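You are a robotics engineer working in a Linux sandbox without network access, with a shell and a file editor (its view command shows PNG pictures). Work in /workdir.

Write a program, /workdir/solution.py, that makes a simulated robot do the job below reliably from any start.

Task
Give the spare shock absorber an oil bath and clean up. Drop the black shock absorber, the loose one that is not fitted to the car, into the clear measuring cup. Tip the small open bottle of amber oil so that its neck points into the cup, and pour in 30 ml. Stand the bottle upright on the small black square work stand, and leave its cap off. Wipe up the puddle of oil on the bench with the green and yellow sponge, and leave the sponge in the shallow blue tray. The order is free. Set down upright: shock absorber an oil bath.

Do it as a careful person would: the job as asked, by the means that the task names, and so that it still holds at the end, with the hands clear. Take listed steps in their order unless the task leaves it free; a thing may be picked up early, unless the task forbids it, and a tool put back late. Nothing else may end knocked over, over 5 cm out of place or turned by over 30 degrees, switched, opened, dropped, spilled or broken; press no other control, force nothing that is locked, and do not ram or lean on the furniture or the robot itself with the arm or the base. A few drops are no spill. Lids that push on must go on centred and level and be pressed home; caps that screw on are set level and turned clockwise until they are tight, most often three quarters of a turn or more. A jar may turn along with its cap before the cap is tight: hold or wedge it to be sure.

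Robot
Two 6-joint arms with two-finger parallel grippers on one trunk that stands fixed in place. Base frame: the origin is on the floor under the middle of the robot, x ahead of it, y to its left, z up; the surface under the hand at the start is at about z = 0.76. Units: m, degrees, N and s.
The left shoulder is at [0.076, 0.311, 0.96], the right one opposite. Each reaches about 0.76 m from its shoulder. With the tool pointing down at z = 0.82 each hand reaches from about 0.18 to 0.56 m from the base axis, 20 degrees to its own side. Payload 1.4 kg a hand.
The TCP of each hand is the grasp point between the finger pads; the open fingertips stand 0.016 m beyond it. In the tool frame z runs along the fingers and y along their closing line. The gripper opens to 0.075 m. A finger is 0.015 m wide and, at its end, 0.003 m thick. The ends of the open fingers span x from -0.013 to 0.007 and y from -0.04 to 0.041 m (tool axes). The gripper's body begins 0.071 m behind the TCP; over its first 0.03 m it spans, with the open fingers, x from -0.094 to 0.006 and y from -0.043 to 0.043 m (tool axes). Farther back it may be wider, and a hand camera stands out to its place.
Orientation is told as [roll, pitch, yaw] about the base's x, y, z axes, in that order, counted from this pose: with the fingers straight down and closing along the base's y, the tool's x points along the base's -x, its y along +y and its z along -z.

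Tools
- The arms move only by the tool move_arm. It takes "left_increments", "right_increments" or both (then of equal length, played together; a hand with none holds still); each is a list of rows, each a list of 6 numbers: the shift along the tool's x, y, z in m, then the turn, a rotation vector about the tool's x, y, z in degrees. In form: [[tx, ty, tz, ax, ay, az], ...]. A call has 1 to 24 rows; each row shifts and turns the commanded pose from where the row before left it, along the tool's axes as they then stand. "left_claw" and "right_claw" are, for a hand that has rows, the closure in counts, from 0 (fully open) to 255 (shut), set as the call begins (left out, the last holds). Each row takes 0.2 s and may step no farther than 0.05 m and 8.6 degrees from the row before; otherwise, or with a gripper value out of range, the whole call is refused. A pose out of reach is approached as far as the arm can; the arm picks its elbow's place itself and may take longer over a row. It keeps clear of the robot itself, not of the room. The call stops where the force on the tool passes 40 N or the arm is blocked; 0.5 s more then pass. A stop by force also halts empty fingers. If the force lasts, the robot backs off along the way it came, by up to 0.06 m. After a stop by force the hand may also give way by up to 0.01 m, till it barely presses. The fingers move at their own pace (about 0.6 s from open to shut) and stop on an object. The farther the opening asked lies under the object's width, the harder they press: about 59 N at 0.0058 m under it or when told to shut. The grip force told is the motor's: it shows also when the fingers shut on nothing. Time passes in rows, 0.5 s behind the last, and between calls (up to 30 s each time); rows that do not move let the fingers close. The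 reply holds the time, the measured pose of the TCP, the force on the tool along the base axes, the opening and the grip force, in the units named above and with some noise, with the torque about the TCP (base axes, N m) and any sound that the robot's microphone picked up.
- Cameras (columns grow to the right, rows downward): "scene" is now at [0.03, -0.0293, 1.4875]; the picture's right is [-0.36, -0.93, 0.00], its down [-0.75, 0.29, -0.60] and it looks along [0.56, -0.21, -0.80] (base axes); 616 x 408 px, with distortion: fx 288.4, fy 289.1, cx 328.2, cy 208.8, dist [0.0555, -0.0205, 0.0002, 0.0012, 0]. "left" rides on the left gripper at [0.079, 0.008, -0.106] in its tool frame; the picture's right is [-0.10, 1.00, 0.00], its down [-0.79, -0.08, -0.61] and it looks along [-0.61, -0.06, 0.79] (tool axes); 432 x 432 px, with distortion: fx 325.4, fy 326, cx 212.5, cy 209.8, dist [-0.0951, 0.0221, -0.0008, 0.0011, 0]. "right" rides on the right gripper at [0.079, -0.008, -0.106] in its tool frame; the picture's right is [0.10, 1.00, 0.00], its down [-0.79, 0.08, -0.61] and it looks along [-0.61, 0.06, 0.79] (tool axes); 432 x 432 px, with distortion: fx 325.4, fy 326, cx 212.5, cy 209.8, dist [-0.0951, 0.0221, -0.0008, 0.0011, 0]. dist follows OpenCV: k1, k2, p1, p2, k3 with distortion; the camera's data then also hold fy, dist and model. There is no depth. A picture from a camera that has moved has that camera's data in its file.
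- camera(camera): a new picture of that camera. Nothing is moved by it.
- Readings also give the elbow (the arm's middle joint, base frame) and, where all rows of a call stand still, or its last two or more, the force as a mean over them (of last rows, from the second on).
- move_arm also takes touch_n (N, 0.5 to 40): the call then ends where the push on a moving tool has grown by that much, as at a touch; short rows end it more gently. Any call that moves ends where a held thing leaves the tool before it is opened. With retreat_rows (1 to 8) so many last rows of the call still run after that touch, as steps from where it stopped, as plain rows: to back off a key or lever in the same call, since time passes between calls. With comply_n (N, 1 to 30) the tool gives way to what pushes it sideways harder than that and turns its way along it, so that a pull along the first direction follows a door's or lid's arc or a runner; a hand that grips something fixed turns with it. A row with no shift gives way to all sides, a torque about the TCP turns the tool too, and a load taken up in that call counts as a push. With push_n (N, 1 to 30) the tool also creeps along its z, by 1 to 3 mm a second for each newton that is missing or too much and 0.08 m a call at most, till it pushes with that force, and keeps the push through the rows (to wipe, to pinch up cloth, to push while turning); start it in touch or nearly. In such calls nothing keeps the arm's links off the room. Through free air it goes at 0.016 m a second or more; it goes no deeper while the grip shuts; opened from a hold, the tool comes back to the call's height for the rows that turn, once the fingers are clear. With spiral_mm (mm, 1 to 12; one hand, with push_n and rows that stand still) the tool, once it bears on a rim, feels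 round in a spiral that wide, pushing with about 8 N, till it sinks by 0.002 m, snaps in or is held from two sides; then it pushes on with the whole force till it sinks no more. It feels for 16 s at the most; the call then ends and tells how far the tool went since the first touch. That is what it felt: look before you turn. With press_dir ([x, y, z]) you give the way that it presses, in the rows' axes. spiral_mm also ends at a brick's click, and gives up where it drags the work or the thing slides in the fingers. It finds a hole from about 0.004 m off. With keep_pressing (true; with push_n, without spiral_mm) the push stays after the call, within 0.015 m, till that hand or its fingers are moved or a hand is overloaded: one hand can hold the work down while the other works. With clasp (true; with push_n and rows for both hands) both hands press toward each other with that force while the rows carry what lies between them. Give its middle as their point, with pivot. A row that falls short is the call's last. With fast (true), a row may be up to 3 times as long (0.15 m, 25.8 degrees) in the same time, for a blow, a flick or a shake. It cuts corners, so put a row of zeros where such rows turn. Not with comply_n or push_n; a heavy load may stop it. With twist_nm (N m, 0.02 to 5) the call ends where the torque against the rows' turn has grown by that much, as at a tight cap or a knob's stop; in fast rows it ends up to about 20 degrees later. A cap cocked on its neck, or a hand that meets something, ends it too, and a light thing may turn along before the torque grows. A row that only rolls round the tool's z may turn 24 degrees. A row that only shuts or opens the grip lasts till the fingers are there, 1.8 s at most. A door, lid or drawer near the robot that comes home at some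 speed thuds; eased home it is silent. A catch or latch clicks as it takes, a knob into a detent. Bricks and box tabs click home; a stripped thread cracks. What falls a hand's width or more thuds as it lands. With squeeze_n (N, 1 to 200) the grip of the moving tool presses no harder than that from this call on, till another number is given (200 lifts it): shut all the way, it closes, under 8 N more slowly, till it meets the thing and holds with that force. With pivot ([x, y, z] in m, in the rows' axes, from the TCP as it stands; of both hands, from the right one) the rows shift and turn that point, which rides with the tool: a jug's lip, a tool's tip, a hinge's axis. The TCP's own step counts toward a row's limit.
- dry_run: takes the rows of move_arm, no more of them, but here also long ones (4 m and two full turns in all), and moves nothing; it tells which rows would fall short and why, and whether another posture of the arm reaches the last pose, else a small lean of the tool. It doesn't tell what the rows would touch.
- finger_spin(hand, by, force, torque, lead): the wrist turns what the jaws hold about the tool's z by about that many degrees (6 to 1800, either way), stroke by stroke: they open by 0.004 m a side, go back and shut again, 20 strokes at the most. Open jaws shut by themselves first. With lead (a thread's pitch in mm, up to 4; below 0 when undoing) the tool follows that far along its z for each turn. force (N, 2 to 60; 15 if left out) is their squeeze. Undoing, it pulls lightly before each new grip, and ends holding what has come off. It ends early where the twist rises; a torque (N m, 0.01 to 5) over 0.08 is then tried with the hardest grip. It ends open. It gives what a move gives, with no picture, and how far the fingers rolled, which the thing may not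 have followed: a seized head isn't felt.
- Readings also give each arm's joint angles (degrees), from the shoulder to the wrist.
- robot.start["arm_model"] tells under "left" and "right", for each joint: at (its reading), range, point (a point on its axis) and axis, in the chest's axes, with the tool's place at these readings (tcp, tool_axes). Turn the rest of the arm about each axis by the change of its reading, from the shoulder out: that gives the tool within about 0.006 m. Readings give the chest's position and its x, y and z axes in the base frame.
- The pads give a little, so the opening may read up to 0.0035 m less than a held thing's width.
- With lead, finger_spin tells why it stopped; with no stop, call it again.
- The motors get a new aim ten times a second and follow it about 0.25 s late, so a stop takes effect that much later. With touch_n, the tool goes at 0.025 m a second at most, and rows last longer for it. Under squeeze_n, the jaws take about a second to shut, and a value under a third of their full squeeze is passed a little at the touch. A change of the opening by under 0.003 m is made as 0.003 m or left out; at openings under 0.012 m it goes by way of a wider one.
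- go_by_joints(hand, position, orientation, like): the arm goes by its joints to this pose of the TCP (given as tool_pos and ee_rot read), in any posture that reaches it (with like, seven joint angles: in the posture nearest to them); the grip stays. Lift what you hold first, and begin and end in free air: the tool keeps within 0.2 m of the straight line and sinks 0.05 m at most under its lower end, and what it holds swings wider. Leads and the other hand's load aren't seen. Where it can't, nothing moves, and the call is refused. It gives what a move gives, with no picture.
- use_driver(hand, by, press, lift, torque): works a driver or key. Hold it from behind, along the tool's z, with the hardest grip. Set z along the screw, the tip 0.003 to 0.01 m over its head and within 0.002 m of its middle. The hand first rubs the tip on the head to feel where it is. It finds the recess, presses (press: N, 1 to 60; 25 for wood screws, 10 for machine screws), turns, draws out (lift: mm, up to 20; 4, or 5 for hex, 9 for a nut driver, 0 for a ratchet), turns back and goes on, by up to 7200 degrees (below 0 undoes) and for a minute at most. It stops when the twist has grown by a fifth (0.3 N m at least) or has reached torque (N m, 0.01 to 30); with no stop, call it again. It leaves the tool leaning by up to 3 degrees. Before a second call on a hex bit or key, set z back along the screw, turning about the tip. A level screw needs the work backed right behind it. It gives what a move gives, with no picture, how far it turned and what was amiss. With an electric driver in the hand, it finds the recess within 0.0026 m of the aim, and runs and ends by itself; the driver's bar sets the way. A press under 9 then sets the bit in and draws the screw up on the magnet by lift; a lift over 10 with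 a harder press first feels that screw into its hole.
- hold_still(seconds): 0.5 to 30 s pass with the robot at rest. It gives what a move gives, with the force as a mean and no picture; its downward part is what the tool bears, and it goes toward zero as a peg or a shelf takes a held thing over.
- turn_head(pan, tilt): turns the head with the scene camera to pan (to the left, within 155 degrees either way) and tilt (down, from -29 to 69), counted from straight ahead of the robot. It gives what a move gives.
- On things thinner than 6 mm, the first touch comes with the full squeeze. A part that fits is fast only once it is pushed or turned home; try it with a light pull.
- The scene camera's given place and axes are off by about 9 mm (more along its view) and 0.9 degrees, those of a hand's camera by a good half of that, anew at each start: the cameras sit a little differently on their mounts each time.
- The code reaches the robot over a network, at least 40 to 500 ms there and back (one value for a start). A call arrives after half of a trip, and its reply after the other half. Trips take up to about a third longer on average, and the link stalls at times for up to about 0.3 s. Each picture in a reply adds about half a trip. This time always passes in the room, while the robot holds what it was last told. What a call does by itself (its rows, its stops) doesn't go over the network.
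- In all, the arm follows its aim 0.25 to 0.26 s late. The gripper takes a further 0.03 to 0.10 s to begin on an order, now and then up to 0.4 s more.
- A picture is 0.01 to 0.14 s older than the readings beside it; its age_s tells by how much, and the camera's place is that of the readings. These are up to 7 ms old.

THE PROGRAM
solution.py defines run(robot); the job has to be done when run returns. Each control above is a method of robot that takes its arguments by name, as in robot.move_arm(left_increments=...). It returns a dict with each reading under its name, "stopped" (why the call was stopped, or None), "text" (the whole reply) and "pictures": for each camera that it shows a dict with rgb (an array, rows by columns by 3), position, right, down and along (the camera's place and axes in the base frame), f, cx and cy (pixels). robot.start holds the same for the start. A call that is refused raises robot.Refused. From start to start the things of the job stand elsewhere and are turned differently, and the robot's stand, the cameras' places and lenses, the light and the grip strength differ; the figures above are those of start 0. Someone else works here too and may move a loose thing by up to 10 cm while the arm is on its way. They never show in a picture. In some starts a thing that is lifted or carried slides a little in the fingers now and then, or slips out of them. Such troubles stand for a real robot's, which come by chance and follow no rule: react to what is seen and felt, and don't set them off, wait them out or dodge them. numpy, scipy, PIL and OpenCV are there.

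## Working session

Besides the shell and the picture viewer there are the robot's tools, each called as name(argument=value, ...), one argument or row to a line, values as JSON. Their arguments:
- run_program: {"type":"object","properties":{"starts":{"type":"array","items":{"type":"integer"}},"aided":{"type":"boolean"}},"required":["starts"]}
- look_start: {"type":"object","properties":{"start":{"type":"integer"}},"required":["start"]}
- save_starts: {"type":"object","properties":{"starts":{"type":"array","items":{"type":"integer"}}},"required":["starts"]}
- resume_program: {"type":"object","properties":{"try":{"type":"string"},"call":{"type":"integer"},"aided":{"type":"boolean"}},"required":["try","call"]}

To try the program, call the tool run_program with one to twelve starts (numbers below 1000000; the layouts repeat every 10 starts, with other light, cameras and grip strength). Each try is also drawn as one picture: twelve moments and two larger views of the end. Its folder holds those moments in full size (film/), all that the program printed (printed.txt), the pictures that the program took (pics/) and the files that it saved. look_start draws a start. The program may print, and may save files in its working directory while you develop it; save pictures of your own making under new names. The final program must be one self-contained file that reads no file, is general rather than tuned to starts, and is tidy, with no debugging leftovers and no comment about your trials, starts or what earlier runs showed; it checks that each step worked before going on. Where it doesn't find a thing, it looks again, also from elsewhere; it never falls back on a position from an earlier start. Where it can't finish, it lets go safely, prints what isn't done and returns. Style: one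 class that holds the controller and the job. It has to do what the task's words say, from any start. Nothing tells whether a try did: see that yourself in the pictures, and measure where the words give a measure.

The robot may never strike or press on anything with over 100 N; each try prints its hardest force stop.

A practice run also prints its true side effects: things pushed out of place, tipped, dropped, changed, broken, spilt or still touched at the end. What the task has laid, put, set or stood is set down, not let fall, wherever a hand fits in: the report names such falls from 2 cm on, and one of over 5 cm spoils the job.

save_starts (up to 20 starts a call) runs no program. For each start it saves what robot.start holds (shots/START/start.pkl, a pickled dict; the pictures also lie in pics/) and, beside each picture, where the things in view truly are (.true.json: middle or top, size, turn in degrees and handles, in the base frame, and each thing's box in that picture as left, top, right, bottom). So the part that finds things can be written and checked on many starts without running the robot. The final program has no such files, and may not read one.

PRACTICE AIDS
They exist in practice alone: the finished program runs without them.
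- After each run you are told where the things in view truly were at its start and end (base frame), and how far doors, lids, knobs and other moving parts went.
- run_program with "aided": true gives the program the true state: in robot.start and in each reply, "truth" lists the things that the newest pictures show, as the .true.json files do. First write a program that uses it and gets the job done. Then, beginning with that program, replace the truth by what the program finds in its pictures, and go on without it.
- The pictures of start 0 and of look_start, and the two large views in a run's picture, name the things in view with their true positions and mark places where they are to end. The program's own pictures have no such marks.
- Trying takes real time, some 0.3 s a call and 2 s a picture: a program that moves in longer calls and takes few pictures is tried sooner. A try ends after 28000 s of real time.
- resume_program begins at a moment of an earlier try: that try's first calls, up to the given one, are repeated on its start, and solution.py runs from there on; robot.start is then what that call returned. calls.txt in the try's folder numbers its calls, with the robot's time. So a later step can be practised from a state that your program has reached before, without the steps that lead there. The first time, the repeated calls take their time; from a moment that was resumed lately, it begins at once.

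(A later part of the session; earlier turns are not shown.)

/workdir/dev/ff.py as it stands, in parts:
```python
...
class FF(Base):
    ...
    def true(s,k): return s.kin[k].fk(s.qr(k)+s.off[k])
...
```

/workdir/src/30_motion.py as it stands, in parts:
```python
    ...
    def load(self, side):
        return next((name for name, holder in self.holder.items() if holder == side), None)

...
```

View /workdir/runs/028_start150/film.png

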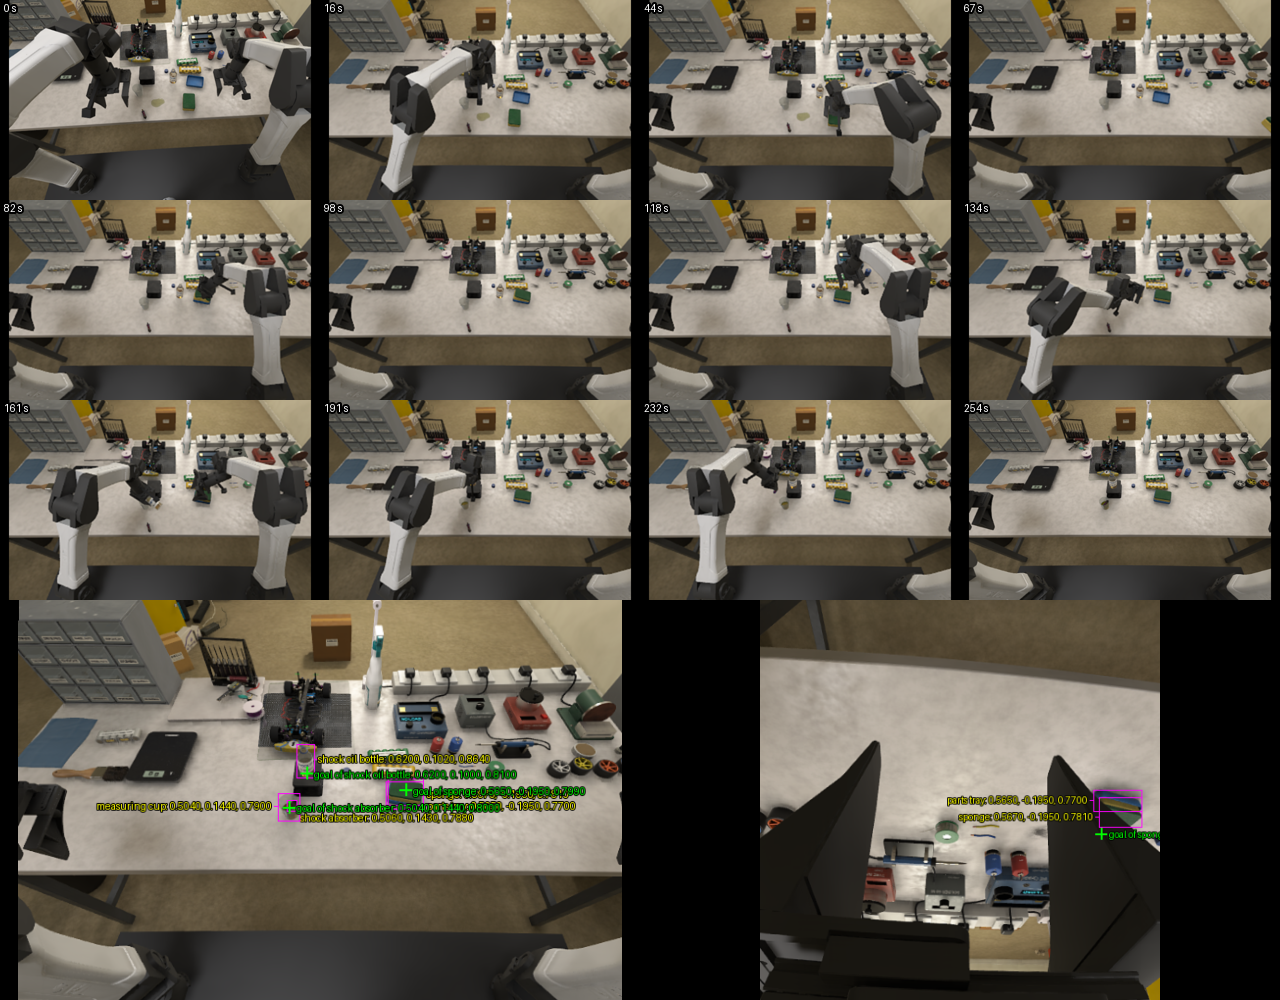

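```bash
cd /workdir; for s in 150 151 152 153 154 155 156 157 158 159; do echo "== $s"; cat runs/028_start$s/printed.txt; ls runs/028_start$s/pics | grep png | tr '\n' ' '; echo; done; cat runs/028_start150/calls.txt | head -170
```

```text
== 150
The cup was last measured at 30.0 ml of oil.
000_left.png 000_right.png 000_scene.png 006_scene.png 009_left.png 011_left.png 014_left.png 018_right.png 020_right.png 023_right.png 025_right.png 030_right.png 038_right.png 042_scene.png 044_right.png 047_right.png 056_right.png 062_scene.png 064_right.png 074_right.png 079_scene.png 081_left.png 084_left.png 086_left.png 093_left.png 097_right.png 100_right.png 101_left.png 103_right.png 104_left.png 106_right.png 107_left.png 110_right.png 111_left.png 113_right.png 114_left.png 116_right.png 121_left.png 124_left.png 129_left.png 134_scene.png 137_left.png 141_left.png 146_left.png 149_left.png 151_left.png 158_left.png 162_scene.png 
== 151
The cup was last measured at 29.5 ml of oil.
000_left.png 000_right.png 000_scene.png 005_scene.png 008_left.png 010_left.png 013_left.png 017_right.png 019_right.png 022_right.png 024_right.png 031_right.png 039_right.png 043_scene.png 046_right.png 048_right.png 057_right.png 063_scene.png 065_right.png 075_right.png 080_scene.png 082_left.png 085_left.png 087_left.png 093_left.png 097_right.png 100_right.png 101_left.png 103_right.png 104_left.png 106_right.png 107_left.png 109_right.png 110_left.png 113_right.png 114_left.png 116_right.png 121_left.png 124_left.png 133_left.png 138_scene.png 140_left.png 143_left.png 148_left.png 150_left.png 152_left.png 159_left.png 164_scene.png 
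== 152
The cup was last measured at 30.2 ml of oil.
000_left.png 000_right.png 000_scene.png 005_scene.png 008_left.png 010_left.png 013_left.png 017_right.png 019_right.png 022_right.png 024_right.png 029_right.png 037_right.png 041_scene.png 044_right.png 049_right.png 058_right.png 063_scene.png 065_right.png 075_right.png 080_scene.png 082_left.png 085_left.png 087_left.png 092_left.png 096_right.png 098_right.png 099_left.png 101_right.png 102_left.png 105_right.png 106_left.png 108_right.png 109_left.png 111_right.png 112_left.png 115_right.png 116_left.png 118_right.png 123_left.png 125_left.png 133_left.png 138_scene.png 140_left.png 143_left.png 148_left.png 150_left.png 152_left.png 159_left.png 164_scene.png 
== 153
bathe_shock: the shock is not where it was expected
The cup was last measured at 29.9 ml of oil.
000_left.png 000_right.png 000_scene.png 006_scene.png 009_left.png 011_left.png 014_left.png 018_right.png 020_right.png 023_right.png 025_right.png 033_right.png 041_right.png 045_scene.png 048_right.png 050_right.png 059_right.png 064_scene.png 066_right.png 075_right.png 080_scene.png 082_left.png 085_left.png 087_left.png 092_left.png 096_right.png 098_right.png 099_left.png 101_right.png 102_left.png 105_right.png 106_left.png 108_right.png 109_left.png 111_right.png 112_left.png 115_right.png 116_left.png 118_right.png 119_left.png 121_right.png 126_left.png 129_left.png 135_left.png 139_scene.png 141_left.png 144_left.png 150_scene.png 152_left.png 155_left.png 160_left.png 162_left.png 164_left.png 171_left.png 176_scene.png 
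== 154
The cup was last measured at 30.0 ml of oil.
000_left.png 000_right.png 000_scene.png 003_scene.png 006_left.png 008_left.png 011_left.png 015_right.png 017_right.png 020_right.png 022_right.png 031_right.png 039_right.png 043_scene.png 045_right.png 048_right.png 057_right.png 062_scene.png 064_right.png 074_right.png 079_scene.png 081_left.png 084_left.png 086_left.png 091_left.png 095_right.png 097_right.png 098_left.png 100_right.png 101_left.png 104_right.png 105_left.png 107_right.png 108_left.png 110_right.png 111_left.png 113_right.png 114_left.png 117_right.png 118_left.png 120_right.png 125_left.png 127_left.png 135_left.png 140_scene.png 142_left.png 145_left.png 153_left.png 155_left.png 159_left.png 165_left.png 170_scene.png 
== 155
The cup was last measured at 30.2 ml of oil.
000_left.png 000_right.png 000_scene.png 006_scene.png 009_left.png 011_left.png 014_left.png 018_right.png 020_right.png 023_right.png 025_right.png 030_right.png 038_right.png 043_scene.png 045_right.png 049_right.png 059_right.png 064_scene.png 066_right.png 075_right.png 080_scene.png 082_left.png 085_left.png 087_left.png 092_left.png 096_right.png 099_right.png 100_left.png 102_right.png 103_left.png 105_right.png 106_left.png 109_right.png 110_left.png 112_right.png 113_left.png 115_right.png 116_left.png 119_right.png 120_left.png 122_right.png 127_left.png 129_left.png 138_left.png 143_scene.png 145_left.png 148_left.png 155_left.png 157_left.png 160_left.png 166_left.png 171_scene.png 
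== 156
The cup was last measured at 30.4 ml of oil.
000_left.png 000_right.png 000_scene.png 005_scene.png 008_left.png 010_left.png 013_left.png 017_right.png 019_right.png 022_right.png 024_right.png 029_right.png 038_right.png 042_scene.png 044_right.png 047_right.png 056_right.png 061_scene.png 063_right.png 072_right.png 078_scene.png 080_left.png 083_left.png 085_left.png 092_left.png 096_right.png 099_right.png 100_left.png 102_right.png 103_left.png 105_right.png 106_left.png 109_right.png 110_left.png 112_right.png 113_left.png 115_right.png 116_left.png 119_right.png 120_left.png 122_right.png 127_left.png 130_left.png 136_left.png 141_scene.png 143_left.png 146_left.png 151_left.png 153_left.png 158_left.png 165_left.png 170_scene.png 
== 157
The cup was last measured at 29.6 ml of oil.
000_left.png 000_right.png 000_scene.png 005_scene.png 008_left.png 010_left.png 013_left.png 017_right.png 019_right.png 022_right.png 024_right.png 030_right.png 038_right.png 042_scene.png 044_right.png 048_right.png 057_right.png 062_scene.png 064_right.png 074_right.png 079_scene.png 081_left.png 084_left.png 086_left.png 091_left.png 095_right.png 097_right.png 098_left.png 100_right.png 101_left.png 104_right.png 105_left.png 107_right.png 108_left.png 110_right.png 111_left.png 114_right.png 115_left.png 117_right.png 118_left.png 120_right.png 127_left.png 129_left.png 136_left.png 140_scene.png 142_left.png 145_left.png 153_left.png 157_left.png 159_left.png 166_left.png 169_scene.png 
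== 158
pour: the bottle slipped from the fingers
The cup was last measured at 30.1 ml of oil.
000_left.png 000_right.png 000_scene.png 006_scene.png 009_left.png 011_left.png 014_left.png 018_right.png 020_right.png 023_right.png 025_right.png 030_right.png 038_right.png 043_scene.png 045_right.png 048_right.png 056_right.png 061_scene.png 063_right.png 072_right.png 077_scene.png 079_left.png 082_left.png 084_left.png 094_scene.png 096_left.png 099_left.png 101_left.png 106_left.png 110_right.png 112_right.png 113_left.png 115_right.png 116_left.png 118_right.png 119_left.png 122_right.png 123_left.png 125_right.png 126_left.png 128_right.png 129_left.png 131_right.png 132_left.png 135_right.png 136_left.png 138_right.png 143_left.png 145_left.png 153_left.png 158_scene.png 160_left.png 163_left.png 168_left.png 170_left.png 172_left.png 179_left.png 183_scene.png 
== 159
The cup was last measured at 29.8 ml of oil.
000_left.png 000_right.png 000_scene.png 006_scene.png 009_left.png 011_left.png 014_left.png 018_right.png 020_right.png 023_right.png 025_right.png 030_right.png 039_right.png 043_scene.png 045_right.png 050_right.png 059_right.png 064_scene.png 066_right.png 076_right.png 081_scene.png 083_left.png 086_left.png 088_left.png 093_left.png 098_right.png 101_right.png 102_left.png 104_right.png 105_left.png 107_right.png 108_left.png 111_right.png 112_left.png 114_right.png 115_left.png 117_right.png 118_left.png 120_right.png 127_left.png 129_left.png 138_left.png 143_scene.png 145_left.png 148_left.png 153_left.png 155_left.png 157_left.png 164_left.png 169_scene.png 
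1 1.9 s move_arm
2 4.6 s move_arm
3 7.8 s move_arm
4 9.1 s turn_head
5 9.3 s camera
6 15.5 s move_arm
7 15.8 s camera
8 19.6 s move_arm
9 19.9 s camera
10 22.8 s move_arm
11 23.1 s camera
12 27.4 s move_arm
13 30.9 s move_arm
14 31.1 s camera
15 35.1 s move_arm
16 35.3 s camera
17 38.1 s move_arm
18 38.3 s camera
19 41.0 s move_arm
20 41.2 s camera
21 43.7 s move_arm
22 45.0 s move_arm
23 47.0 s move_arm
24 47.2 s camera
25 51.0 s move_arm
26 54.7 s move_arm
27 57.3 s move_arm
28 59.8 s move_arm
29 61.5 s move_arm
30 61.8 s camera
31 67.4 s move_arm
32 68.6 s turn_head
33 68.9 s camera
34 73.5 s move_arm
35 73.8 s camera
36 76.4 s move_arm
37 76.6 s camera
38 78.6 s move_arm
39 81.8 s move_arm
40 85.7 s move_arm
41 86.8 s move_arm
42 88.4 s move_arm
43 90.8 s move_arm
44 91.0 s camera
45 93.1 s move_arm
46 97.1 s move_arm
47 98.3 s turn_head
48 98.5 s camera
49 102.7 s move_arm
50 103.0 s camera
51 104.4 s move_arm
52 107.7 s move_arm
53 111.1 s move_arm
54 112.8 s move_arm
55 116.4 s move_arm
56 117.7 s move_arm
57 118.0 s camera
58 120.1 s move_arm
59 123.9 s move_arm
60 125.1 s turn_head
61 125.3 s camera
62 130.5 s move_arm
63 130.8 s camera
64 134.2 s move_arm
65 134.4 s camera
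66 136.9 s move_arm
67 137.1 s camera
68 139.3 s move_arm
69 140.5 s move_arm
70 141.6 s move_arm
71 144.2 s move_arm
72 146.1 s move_arm
73 146.3 s camera
74 152.2 s move_arm
75 156.5 s move_arm
76 156.8 s camera
77 160.7 s move_arm
78 161.0 s camera
79 161.4 s camera
80 163.6 s move_arm
81 163.8 s camera
82 164.3 s camera
83 166.8 s move_arm
84 167.1 s camera
85 167.5 s camera
86 169.9 s move_arm
87 170.2 s camera
88 170.7 s camera
89 173.2 s move_arm
90 173.5 s camera
91 173.9 s camera
92 176.3 s move_arm
93 176.6 s camera
94 180.8 s move_arm
95 185.2 s move_arm
96 188.3 s move_arm
97 188.6 s camera
98 191.2 s move_arm
99 191.5 s camera
100 193.2 s move_arm
101 195.0 s move_arm
102 196.1 s move_arm
103 198.3 s move_arm
104 198.5 s camera
105 200.7 s move_arm
106 205.3 s move_arm
107 206.5 s turn_head
108 206.8 s camera
109 212.8 s move_arm
110 214.4 s move_arm
111 214.6 s camera
112 216.0 s move_arm
113 218.7 s move_arm
114 218.9 s camera
115 221.3 s move_arm
116 222.4 s move_arm
117 225.0 s move_arm
118 226.9 s move_arm
119 227.2 s camera
120 231.5 s move_arm
121 231.8 s camera
122 233.9 s move_arm
123 234.2 s camera
124 237.1 s move_arm
125 238.3 s move_arm
126 240.3 s move_arm
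127 241.8 s move_arm
128 245.8 s move_arm
129 246.0 s camera
130 248.1 s move_arm
131 252.1 s move_arm
132 253.3 s turn_head
133 253.6 s camera
```

```bash
cd /workdir; cat > tmp/tile28.py <<'EOF'
import glob, cv2, numpy as np
rows=[]
tiles=[]
for s in range(150,160):
    sc=sorted(glob.glob(f'runs/028_start{s}/pics/*_scene.png'))
    a=cv2.imread(sc[1]); b=cv2.imread(sc[-1])
    def crop(i,t):
        c=cv2.resize(i[130:280,190:430],None,fx=1.6,fy=1.6,interpolation=cv2.INTER_CUBIC)
        cv2.putText(c,t,(4,16),0,0.55,(0,0,255),2); return c
    tiles.append(np.hstack([crop(a,f'{s} before'),crop(b,f'{s} after')]))
img=np.vstack([np.hstack(tiles[i:i+2]) for i in range(0,10,2)])
cv2.imwrite('tmp/tile28.png',img); print(img.shape)
EOF
python3 tmp/tile28.py
```

```text
(1200, 1536, 3)
```

View /workdir/tmp/tile28.png

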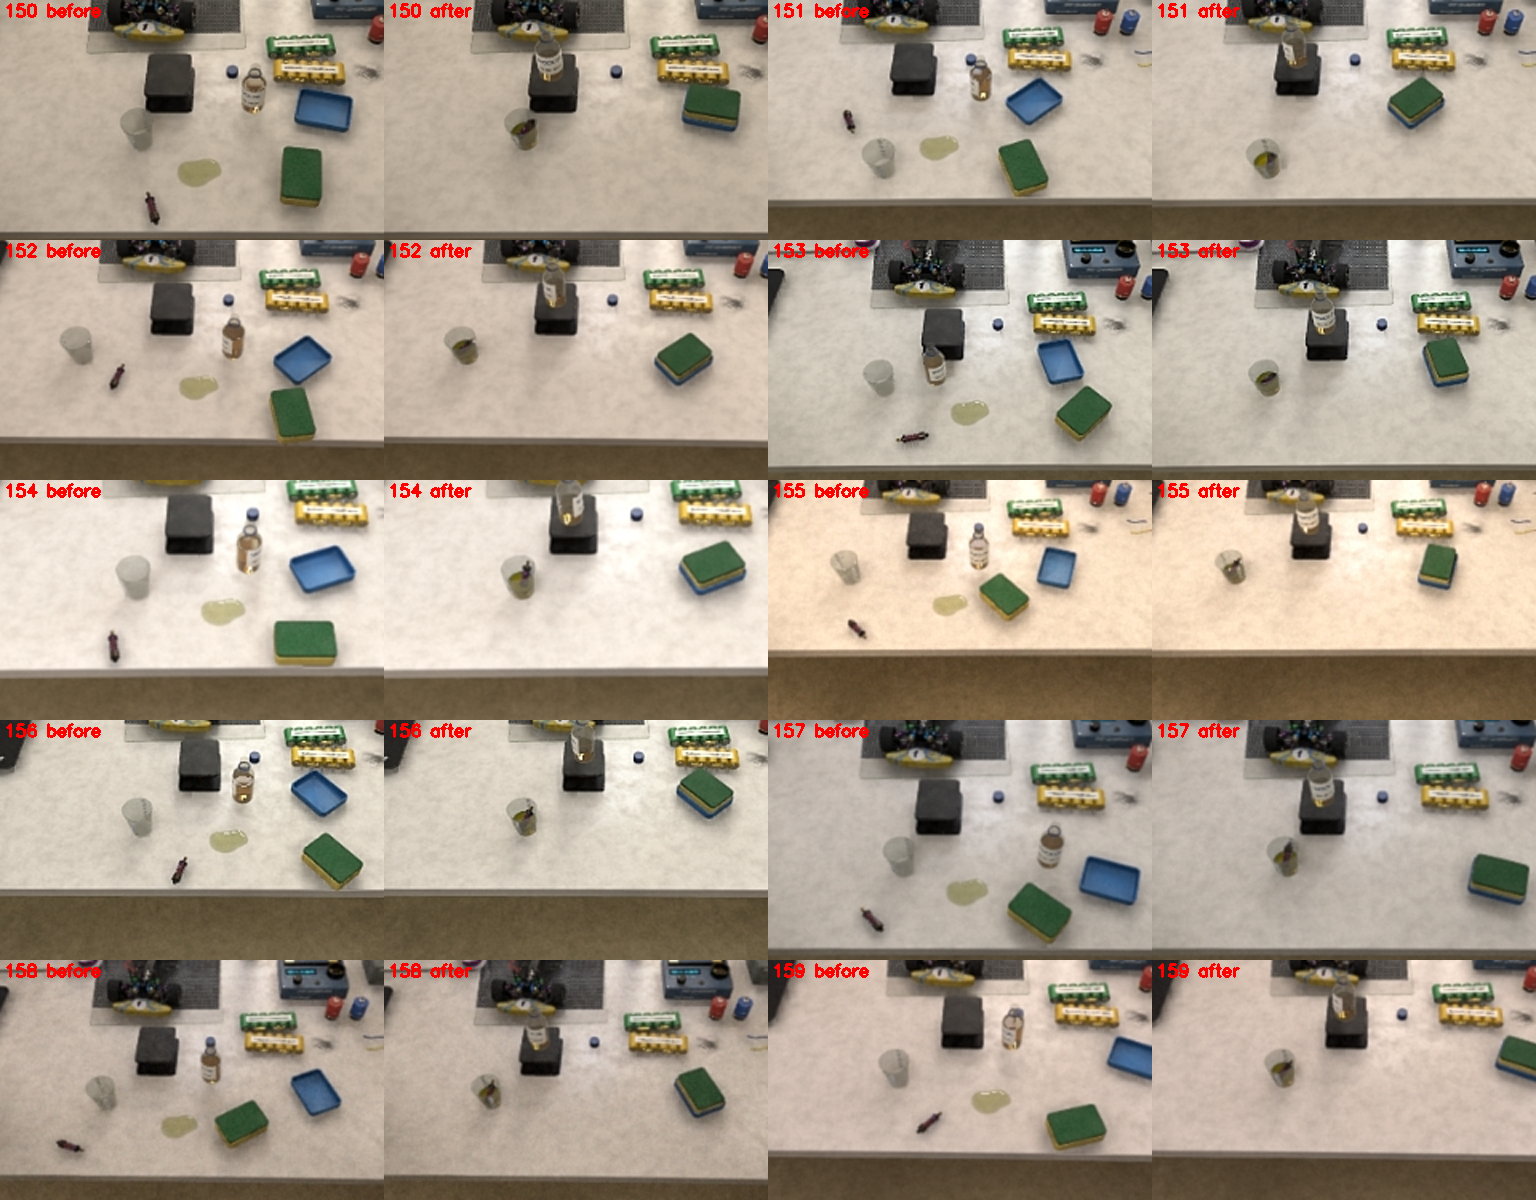

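```bash
cd /workdir; cat > tmp/tile28b.py <<'EOF'
import glob, cv2, numpy as np
tiles=[]
for s in range(150,160):
    sc=sorted(glob.glob(f'runs/028_start{s}/pics/*_right.png'))
    a=cv2.imread(sc[-1])
    cv2.putText(a,str(s),(4,20),0,0.7,(0,0,255),2)
    tiles.append(cv2.resize(a,(390,390),interpolation=cv2.INTER_AREA))
img=np.vstack([np.hstack(tiles[i:i+5]) for i in range(0,10,5)])
cv2.imwrite('tmp/tile28b.png',img); print(img.shape)
EOF
python3 tmp/tile28b.py
```

```text
(780, 1950, 3)
```

View /workdir/tmp/tile28b.png

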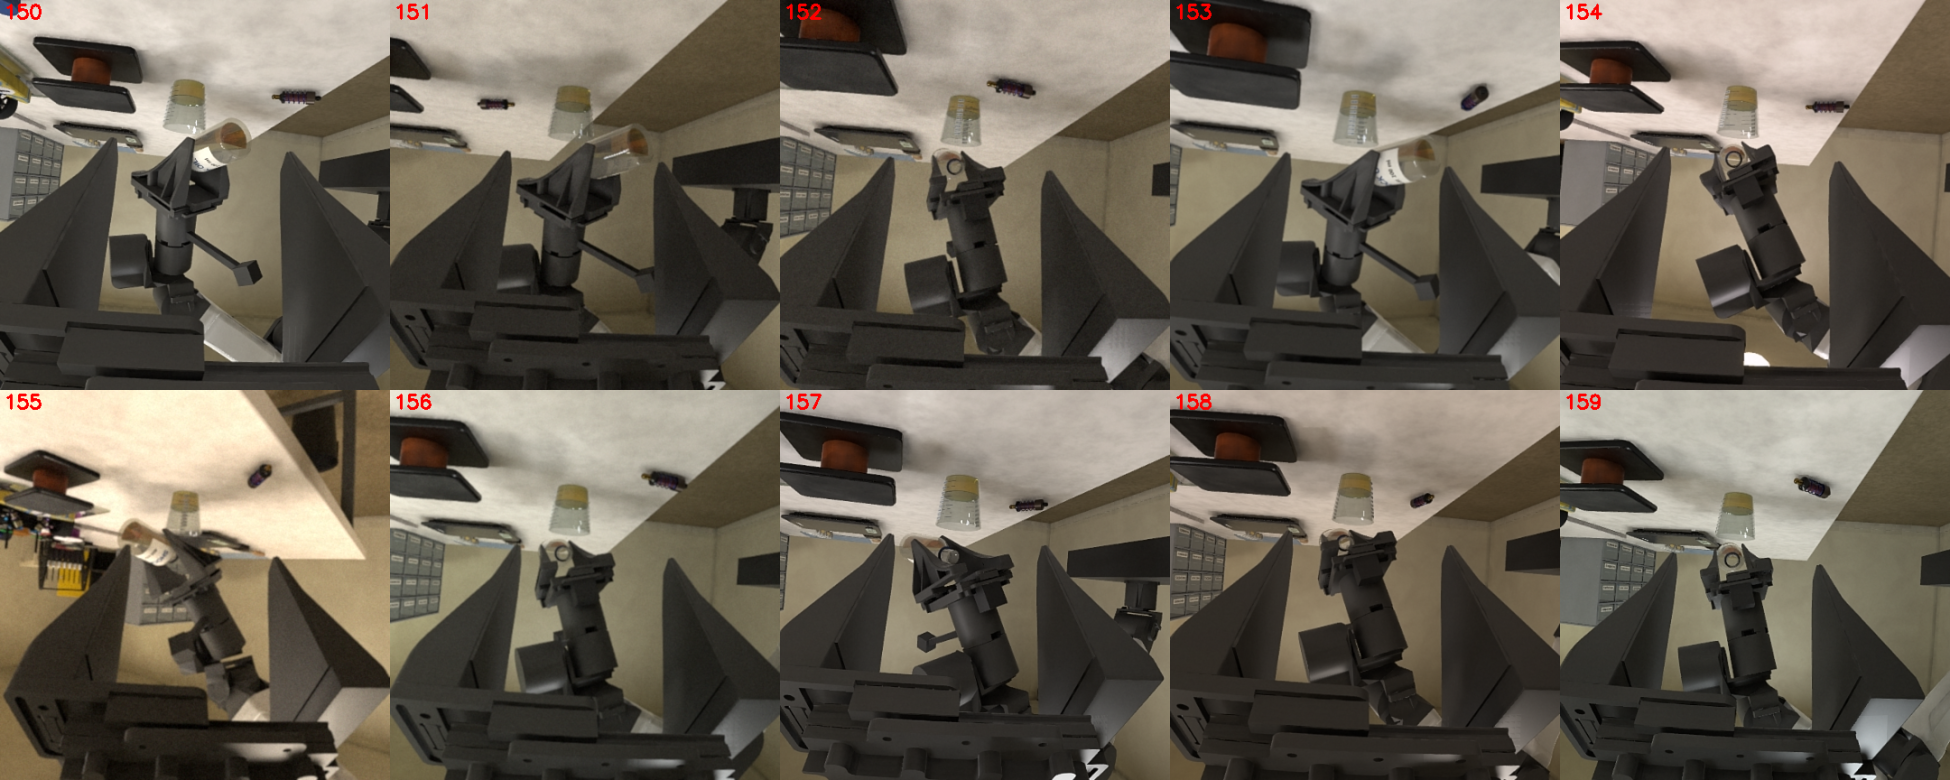

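```bash
cd /workdir; ls shots | head -3; python3 - <<'EOF'
import json,glob
f=sorted(glob.glob('shots/*/pics/000_scene.true.json'))[0]
d=json.load(open(f))
print(f)
for t in (d if isinstance(d,list) else d.get('things',d)):
    print(t)
EOF
```

```text
0
1
10
shots/0/pics/000_scene.true.json
{'name': 'shock absorber', 'centre': [0.368, 0.114, 0.768], 'size': [0.061, 0.022, 0.016], 'yaw': 28.0, 'tilt': 0, 'foot_top_z': [0.76, 0.776], 'box': [220, 293, 235, 313]}
{'name': 'measuring cup', 'centre': [0.504, 0.145, 0.79], 'size': [0.058, 0.057, 0.06], 'yaw': 62.0, 'tilt': 0, 'foot_top_z': [0.76, 0.82], 'box': [189, 242, 217, 270]}
{'name': 'shock oil bottle', 'centre': [0.584, -0.058, 0.814], 'size': [0.044, 0.044, 0.108], 'yaw': -125.0, 'tilt': 0, 'foot_top_z': [0.76, 0.868], 'box': [262, 194, 281, 224]}
{'name': 'car work stand', 'top': [0.62, 0.1, 0.81], 'size': [0.1, 0.08], 'yaw': 180.0}
{'name': 'sponge', 'centre': [0.422, -0.133, 0.776], 'corners': [[0.47, -0.108, 0.763], [0.381, -0.098, 0.763], [0.374, -0.158, 0.777], [0.463, -0.168, 0.789]], 'top_z': 0.792, 'box': [298, 232, 328, 271]}
{'name': 'parts tray', 'centre': [0.564, -0.188, 0.77], 'size': [0.1, 0.075, 0.02], 'yaw': 76.0, 'tilt': 0, 'foot_top_z': [0.76, 0.78], 'box': [298, 197, 332, 221]}
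{'name': 'battery pack', 'centre': [0.655, -0.17, 0.771], 'size': [0.137, 0.046, 0.023], 'yaw': -94.0, 'tilt': 0, 'foot_top_z': [0.76, 0.783], 'box': [279, 179, 322, 201]}
{'name': 'electric motor', 'centre': [0.755, -0.32, 0.787], 'size': [0.036, 0.036, 0.054], 'yaw': -90.0, 'tilt': 0, 'foot_top_z': [0.76, 0.814], 'box': [327, 147, 337, 164]}
{'name': 'battery pack', 'centre': [0.725, -0.16, 0.771], 'size': [0.137, 0.046, 0.023], 'yaw': -87.0, 'tilt': 0, 'foot_top_z': [0.76, 0.783], 'box': [270, 165, 312, 188]}
{'name': 'electric motor', 'centre': [0.755, -0.38, 0.787], 'size': [0.036, 0.036, 0.054], 'yaw': -90.0, 'tilt': 0, 'foot_top_z': [0.76, 0.814], 'box': [342, 143, 353, 160]}
{'name': 'oil bottle cap', 'centre': [0.66, -0.02, 0.768], 'size': [0.024, 0.024, 0.016], 'yaw': -90.0, 'tilt': 0, 'foot_top_z': [0.76, 0.776], 'box': [251, 198, 260, 207]}
{'name': 'charger mode dial', 'centre': [0.831, -0.235, 0.81], 'handles': [[0.831, -0.235, 0.812]], 'moves': 'turns', 'axis': [0.0, 0.0, -1.0], 'pivot': [0.831, -0.235, 0.802], 'now': 0.0, 'shut_open': [0.0, 120.0], 'box': [299, 139, 306, 147]}
{'name': 'soldering iron', 'centre': [0.75, -0.538, 0.794], 'size': [0.196, 0.021, 0.021], 'yaw': -90.0, 'tilt': 0, 'foot_top_z': [0.784, 0.805]}
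```

```bash
cd /workdir; grep -n "def " solution.py | wc -l; grep -n "def " solution.py | sed -n 1,140p
```

```text
122
21:def turn(vector):
30:def about(axis, angle):
34:def shift(vector):
41:def along(axis, length):
45:def nudge(six):
50:def place(pose):
54:def rotvec(pose):
58:def heading(vector):
62:def length(vector):
66:def apply(pose, points):
70:def hand(yaw, lean=0.0, side=0.0):
75:def grid(*axes):
80:def rings(profile, count=32):
86:def pillow(wide, profile):
93:def slab(long, wide, corner, profile):
101:def ramp(value, zero, one):
209:    def __init__(self, robot):
244:    def skeleton(self, side, q):
251:    def forward(self, side, q):
255:    def inverse(self, side, pose):
270:    def slack(self, side, pose):
275:    def read_pose(self, side):
279:    def joints(self, side):
282:    def opening(self, side):
287:    def offsets(self, side, state=None):
291:    def tool(self, side, state=None):
294:    def pose(self, name, state=None):
304:    def grasp_of(self, name):
308:    def loosened(self, name, spread):
315:    def spread(self, name, size=1.0):
323:    def assume(self, name, pose, on=None, size=1.0):
337:    def jostle(self, name, size):
341:    def age(self, side):
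351:    def correct(self, shot, name, edges, state, cov, rounds=2):
373:    def told_pose(picture):
378:    def camera(self, shot, state=None):
385:    def lens(shot, points):
395:    def pixels(self, shot, name, points, state=None):
401:    def sample(image, pixels, blank=np.nan):
407:    def fill(mask, pixels):
410:    def fingers(self, side, points):
413:    def shoot(self, camera):
434:    def material(self, shot, name):
470:    def parts(self, shot, name):
482:    def steepness(self, shot, name):
487:    def outline(self, shot, name, state=None, parts=None):
517:    def hide(self, shot, name, covers):
524:    def masked(self, shot, material):
528:    def balance(normals):
533:    def slide(self, shot, outline, reach):
552:    def edges(self, shot, outline, reach):
569:    def see(self, shot, name, stray=0.02, least=0.4, leeway=1.0):
574:        def distance(thing):
612:    def search(self, shot, name, within):
653:    def load(self, side):
656:    def holds(self, side, name):
659:    def send(self, side, poses, **options):
682:    def grip(self, side, opening, squeeze=200):
686:    def drive(self, side, postures, rest=1):
700:    def rebase(self, side):
708:    def line(start, goal, count=12):
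713:    def follow(self, side, path, pace=1.0):
725:    def move(self, side, goal, pace=0.5):
728:    def press(self, side, goal, force):
736:    def settle(self, side, goal, within=0.002):
742:    def travel(self, side, goal):
761:    def eased(self, side, poses):
769:    def park(self, side):
776:    def rise(self, side, height):
781:    def balls(self, opening, name=None):
790:    def bulk(self, side, q):
800:    def spacing(first, second):
808:    def standing(self, skip):
811:    def aside(self, name, points):
817:    def room(self, poses, balls, skip=(), beside=0.008, slope=3, hollow=None):
827:    def strain(self, side, poses, balls=None, skip=(), tight=False):
838:    def cheapest(cost, purpose):
843:    def spot(self, name):
846:    def viewpoint(self, side, target, distance, swing=0.0):
854:    def vantage(self, side, name, goal):
867:    def plan_bottle(self):
880:    def stand_options(self, grasp):
894:    def pouring(self, azimuth, spin, tilts):
904:    def plan_pour(self):
936:    def from_above(self, name, grasps, cost):
946:    def plan_shock(self):
960:    def bath_options(self, grasp):
973:    def plan_sponge(self):
982:    def tray_options(self, grasp):
996:    def plan_press(self):
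1007:    def plan_stroke(self, puddle):
1027:    def oil_in_cup(self, shot):
1029:        def column(depth, *materials):
1052:    def tilt(self):
1055:    def tip(self, aim, *tilts):
1062:    def gauge(self):
1072:    def dose(self, aim):
1099:    def look(self, camera, needed=None):
1117:    def on_bench(self, shot, material):
1122:    def find_puddle(self, shot):
1133:    def check_wipe(self, shot):
1142:    def find(self, shot, name, within):
1147:    def survey(self):
1173:    def calibrate(self):
1186:    def hover_over(self, name, swing=0.0):
1192:    def set_free(self, name):
1201:    def fetch(self, name):
1231:    def release(self, side, opening=OPEN):
1235:    def set_down(self, side, goal):
1243:    def put_back(self, side):
1251:    def carry(self, name, target, options, height):
1269:    def wipe(self):
1282:    def look_at_tray(self):
1293:    def stow_sponge(self):
1303:    def seat_sponge(self):
1319:    def pour(self):
1333:    def stand_bottle(self):
1339:    def bathe_shock(self):
1356:    def regroup(self):
1365:    def attempt(self, action, *arguments):
1373:    def run(self):
1402:def run(robot):
```

```bash
cd /workdir; sed -n 1,20p solution.py; sed -n 104,243p solution.py
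```

```text
"""Oil bath for a shock absorber: pour the oil, stand the bottle away, put the shock in, wipe up.

Poses are 4x4 matrices in the base frame, lengths are metres and angles degrees. One Kalman filter
holds the errors of the arms and cameras together with the poses of the things; it is fed by
fitting the things' outlines to edges in the pictures.
"""
import re

import cv2
import numpy as np
from scipy import ndimage
from scipy.spatial.distance import cdist
from scipy.spatial.transform import Rotation

X, Y, Z = np.eye(3)
BENCH = 0.76
OPEN = 0.075
SIDES = ("left", "right")



# The things, each in a frame that lies in the middle of its foot.
CUP_HEIGHT, CUP_RIM, CUP_FOOT = 0.060, 0.0285, 0.0205
CUP_FLOOR, CUP_BORE, CUP_FLARE = 0.003, 0.0203, 0.114
MOUTH = 0.108
STAND_TOP = 0.050
TRAY_RIM, TRAY_FLOOR = 0.020, 0.003
BOTTLE = rings([(0, .022), (.023, .022), (.046, .022), (.058, .022), (.069, .022), (.077, .0175),
                (.085, .013), (.092, .0115), (.100, .0085), (MOUTH, .0085)], 10)
SHOCK_AXIS = along(Z, 0.008) @ about(Y, 90.0)

# Outlines: convex parts as (material, points, the span of heights whose outline can be trusted).
SHAPES = {
    "tray": [("blue", slab(.100, .075, .010, [(0, .002), (.003, 0), (.019, 0), (.020, .001)]), (-1, 1))],
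    "sponge": [("green", slab(.090, .060, .008, [(.025, 0), (.030, 0), (.032, .002)]), (-1, 1)),
               ("sponge", slab(.090, .060, .008, [(0, .002), (.002, 0), (.030, 0)]), (-1, .022))],
    "stand": [("dark", slab(.100, .080, .008, [(.043, 0), (.048, 0), (.050, .002)]), (-1, 1)),
              ("dark", slab(.108, .086, .008, [(0, 0), (.006, 0)]), (-1, 1))],
    "shock": [("deep", apply(SHOCK_AXIS, rings([(-.022, .005), (-.018, .0078), (.018, .0078),
                                                (.022, .005)], 16)), (-1, 1)),
              ("deep", apply(SHOCK_AXIS, rings([(-.0305, .001), (-.028, .003), (.028, .003),
                                                (.0305, .001)], 12)), (-1, 1))],
    "bottle": [("amber", rings([(.0013, .0203), (.004, .0209), (.030, .0209)]), (-1, .014)),
               ("collar", rings([(.0893, .0112), (.0903, .0121), (.0913, .0112)]), (-1, 1))],
    "cup": [("glass", rings([(0, CUP_FOOT), (CUP_HEIGHT, CUP_RIM)]), (-1, 1))],
}
# The sponge looks otherwise in the fingers and in the tray, and so do tall things from high above.
SQUEEZED = [("green", pillow(.060, [(.025, 0), (.030, 0), (.032, .002)]), (-1, 1)),
            ("sponge", pillow(.064, [(0, .002), (.002, 0), (.030, 0)]), (-1, .022))]
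SOAKED = [("green", slab(.094, .065, .008, [(.025, 0), (.031, 0), (.033, .002)]), (-1, 1))]
FROM_ABOVE = {
    "bottle": [("shade", rings([(0, .021), (.002, .022), (.069, .022), (.092, .0115)]), (-1, .085))],
    "stand": [("dark", slab(.100, .080, .008, [(0, -.003), (.006, -.003), (.048, 0), (.050, .002)]), (-1, 1))],
}
CLOUDS = {name: np.concatenate([part[1] for part in parts]) for name, parts in SHAPES.items()} | {"bottle": BOTTLE}
# What tells a thing from others of its outline: a material, and the points where it shows.
SIGNS = {"tray": ("blue", rings([(.004, .025)], 12)), "sponge": ("green", rings([(.032, .02)], 12)),
         "stand": ("dark", rings([(.050, .03)], 12)), "cup": ("haze", rings([(.045, .015)], 12)),
         "shock": ("spring", np.outer(np.linspace(-.012, .012, 8), X) + .010 * Z),
         "bottle": ("golden", rings([(.004, .010), (.004, .017), (.065, .012)], 12))}
# Room taken on the bench: half length, half width, rounding around these, height.
FOOTPRINTS = {"tray": (.045, .033, .005, TRAY_RIM), "sponge": (.040, .025, .005, .032),
              "stand": (.047, .037, .005, STAND_TOP), "shock": (.023, 0, .008, .016),
              "bottle": (0, 0, .022, MOUTH), "cup": (0, 0, CUP_RIM, CUP_HEIGHT)}
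ROUND = ("bottle", "cup")
ARM = {"bottle": "left", "shock": "left", "sponge": "right"}
# Least and greatest opening of a good hold, opening on the way there, opening asked, squeeze in N.
GRIPS = {"bottle": (.034, .048, OPEN, 0, 25), "shock": (.006, .021, .040, 0, 20),
         "sponge": (.020, .050, OPEN, .040, 200)}
PRESS_OPENING = 0.034

# The steps in their order: the things that each needs, its tries, and what is amiss while it is not done.
STEPS = {"wipe": (("sponge",), 6, "the puddle is not wiped up"),
         "stow_sponge": (("sponge", "tray"), 6, "the sponge is not in the tray"),
         "seat_sponge": ((), 3, "the sponge does not lie flat in the tray"),
         "pour": (("bottle", "cup"), 6, "the cup does not hold 30 ml of oil"),
         "stand_bottle": (("bottle", "stand"), 6, "the bottle is not on the work stand"),
         "bathe_shock": (("shock", "cup"), 6, "the shock absorber is not in the cup")}

# The part of the bench that is searched for oil, and the sponge's sole.
BENCH_MAP = np.stack(np.meshgrid(np.arange(.30, .78, .003), np.arange(-.35, .40, .003), [BENCH]), -1)[:, :, 0]
SOLE = np.stack(grid(np.linspace(-.046, .046, 7), [-.031, 0, .031], [0]), -1)

DOSE = 30.0
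# Blur makes the column of oil look this much taller than the scale on the cup tells.
HALO = 0.0013
# Tilts of the bottle: on its way to the cup, where the first tip starts from, and the most it is given.
READY, FIRST, DEEPEST = 35.0, 70.0, 110.0
# Millilitres for each degree past the brink of pouring: in one short tip, and when left to drain.
TIP_YIELD, DRAIN_YIELD = 1.8, 4.5

# The cost of a pose that cannot be used.
NEVER = 1000.0

# The gripper in the tool frame; a finger's y counts outward from its pad.
FINGERTIP = np.array([(.005, 0, .016), (.005, .002, .016), (-.005, 0, .016), (.006, 0, 0), (.006, .0055, 0),
                      (-.020, 0, 0)])
FINGER_SHANK = np.array([(.006, .005, 0), (.006, .022, -.050), (.006, 0, -.050), (-.020, 0, 0),
                         (-.050, 0, -.035), (.006, 0, 0)])
FINGER_BALLS = np.array([(.004, .0015, .014, .002), (-.004, .0015, .014, .002), (.002, .004, -.005, .004),
                         (-.020, .004, -.005, .004), (0, .007, -.025, .007), (-.020, .007, -.025, .007),
                         (-.037, .007, -.027, .007), (-.004, .010, -.050, .011), (-.030, .010, -.050, .011),
                         (-.060, .010, -.050, .011), (-.084, .010, -.062, .011)])
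BODY_BALLS = np.array([(x, y, -.086, .017) for x in (-.079, -.044, -.009) for y in (-.028, 0, .028)]
                      + [(-.044, 0, -.125, .035), (-.044, 0, -.166, .040), (.079, 0, -.113, .024),
                         (.040, 0, -.113, .008)])

# Joints: azimuth, shoulder, elbow, wrist pitch, wrist yaw, roll.
UPPER_ARM, FOREARM, WRIST_LINK, SHOULDER_OFFSET, LIMB_RADIUS = 0.264, 0.2522, 0.074, 0.020, 0.06
TRUNK_FRONT, TRUNK_TOP = 0.17, 0.93
WRIST = np.array([-0.044, 0.0, -0.1664])
JOINT_LOW = np.array([-120, -88, 17, -74, -88, -118])
JOINT_HIGH = np.array([120, 118, 161, 101, 88, 118])
ELBOW_RESERVE = np.array([0, 0, 4, 0, 0, 0])
# For each joint: its lag by friction and by weight, its give for each N m, and how its error varies with posture.
FRICTION = np.array([0.2, 0.7, 0.4, 0.25, 0.28, 0.33])
SAG = np.array([0.0, 0.05, -0.25, 0.15, 0.0, 0.0])
BOTTLE_SAG = np.array([0.0, -0.3, -0.2, -0.2, 0.0, 0.0])
SOFTNESS = np.array([0.4, 0.4, 0.37, 1.1, 1.1, 1.1])
DRIFT = np.array([0.15, 0.2, 0.2, 0.3, 0.3, 0.3])


class OilBath:
    """The controller (kinematics, estimate, vision, motion, planning) and the job that it does."""

    def __init__(self, robot):
        self.robot = robot
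        self.reading = start = robot.start
        chest = np.array(start["chest position"])
        self.shoulder, self.mount = {}, {}
        for side in SIDES:
            points = np.array(start["arm_model"][side]["point"]) @ np.array(start["chest axes"]) + chest
            self.shoulder[side] = np.r_[points[0, :2], points[1, 2]]
            self.mount[side] = np.linalg.inv(self.read_pose(side)) @ self.told_pose(start["pictures"][side])
        self.command = {side: self.read_pose(side) for side in SIDES}
        self.lead = dict.fromkeys(SIDES, 0.0)
        self.posture = {side: self.joints(side) for side in SIDES}

        spreads = {("mount", "scene"): [.005, .005, .008, .6, .6, .6]}
        for side in SIDES:
            spreads["joints", side] = [.5, .6, .6, 2, 2, 2]
            spreads["drift", side] = DRIFT
            spreads["mount", side] = [.003, .003, .005, .4, .4, .4]
        spreads.update({name: np.zeros(6) for name in SHAPES})
        self.slot = {key: slice(6 * i, 6 * i + 6) for i, key in enumerate(spreads)}
        self.cov = np.diag(np.concatenate(list(spreads.values())) ** 2)
        self.state = np.zeros(len(self.cov))
        self.anchor = {}
        self.holder = {}
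        self.support = {}
        self.origin = {}
        self.misses = {}
        self.white = {}
        self.shots = {}
        self.done = set()
        self.poured = 0.0
        self.puddle = None

    # ---------------------------------------------------------------- kinematics
```

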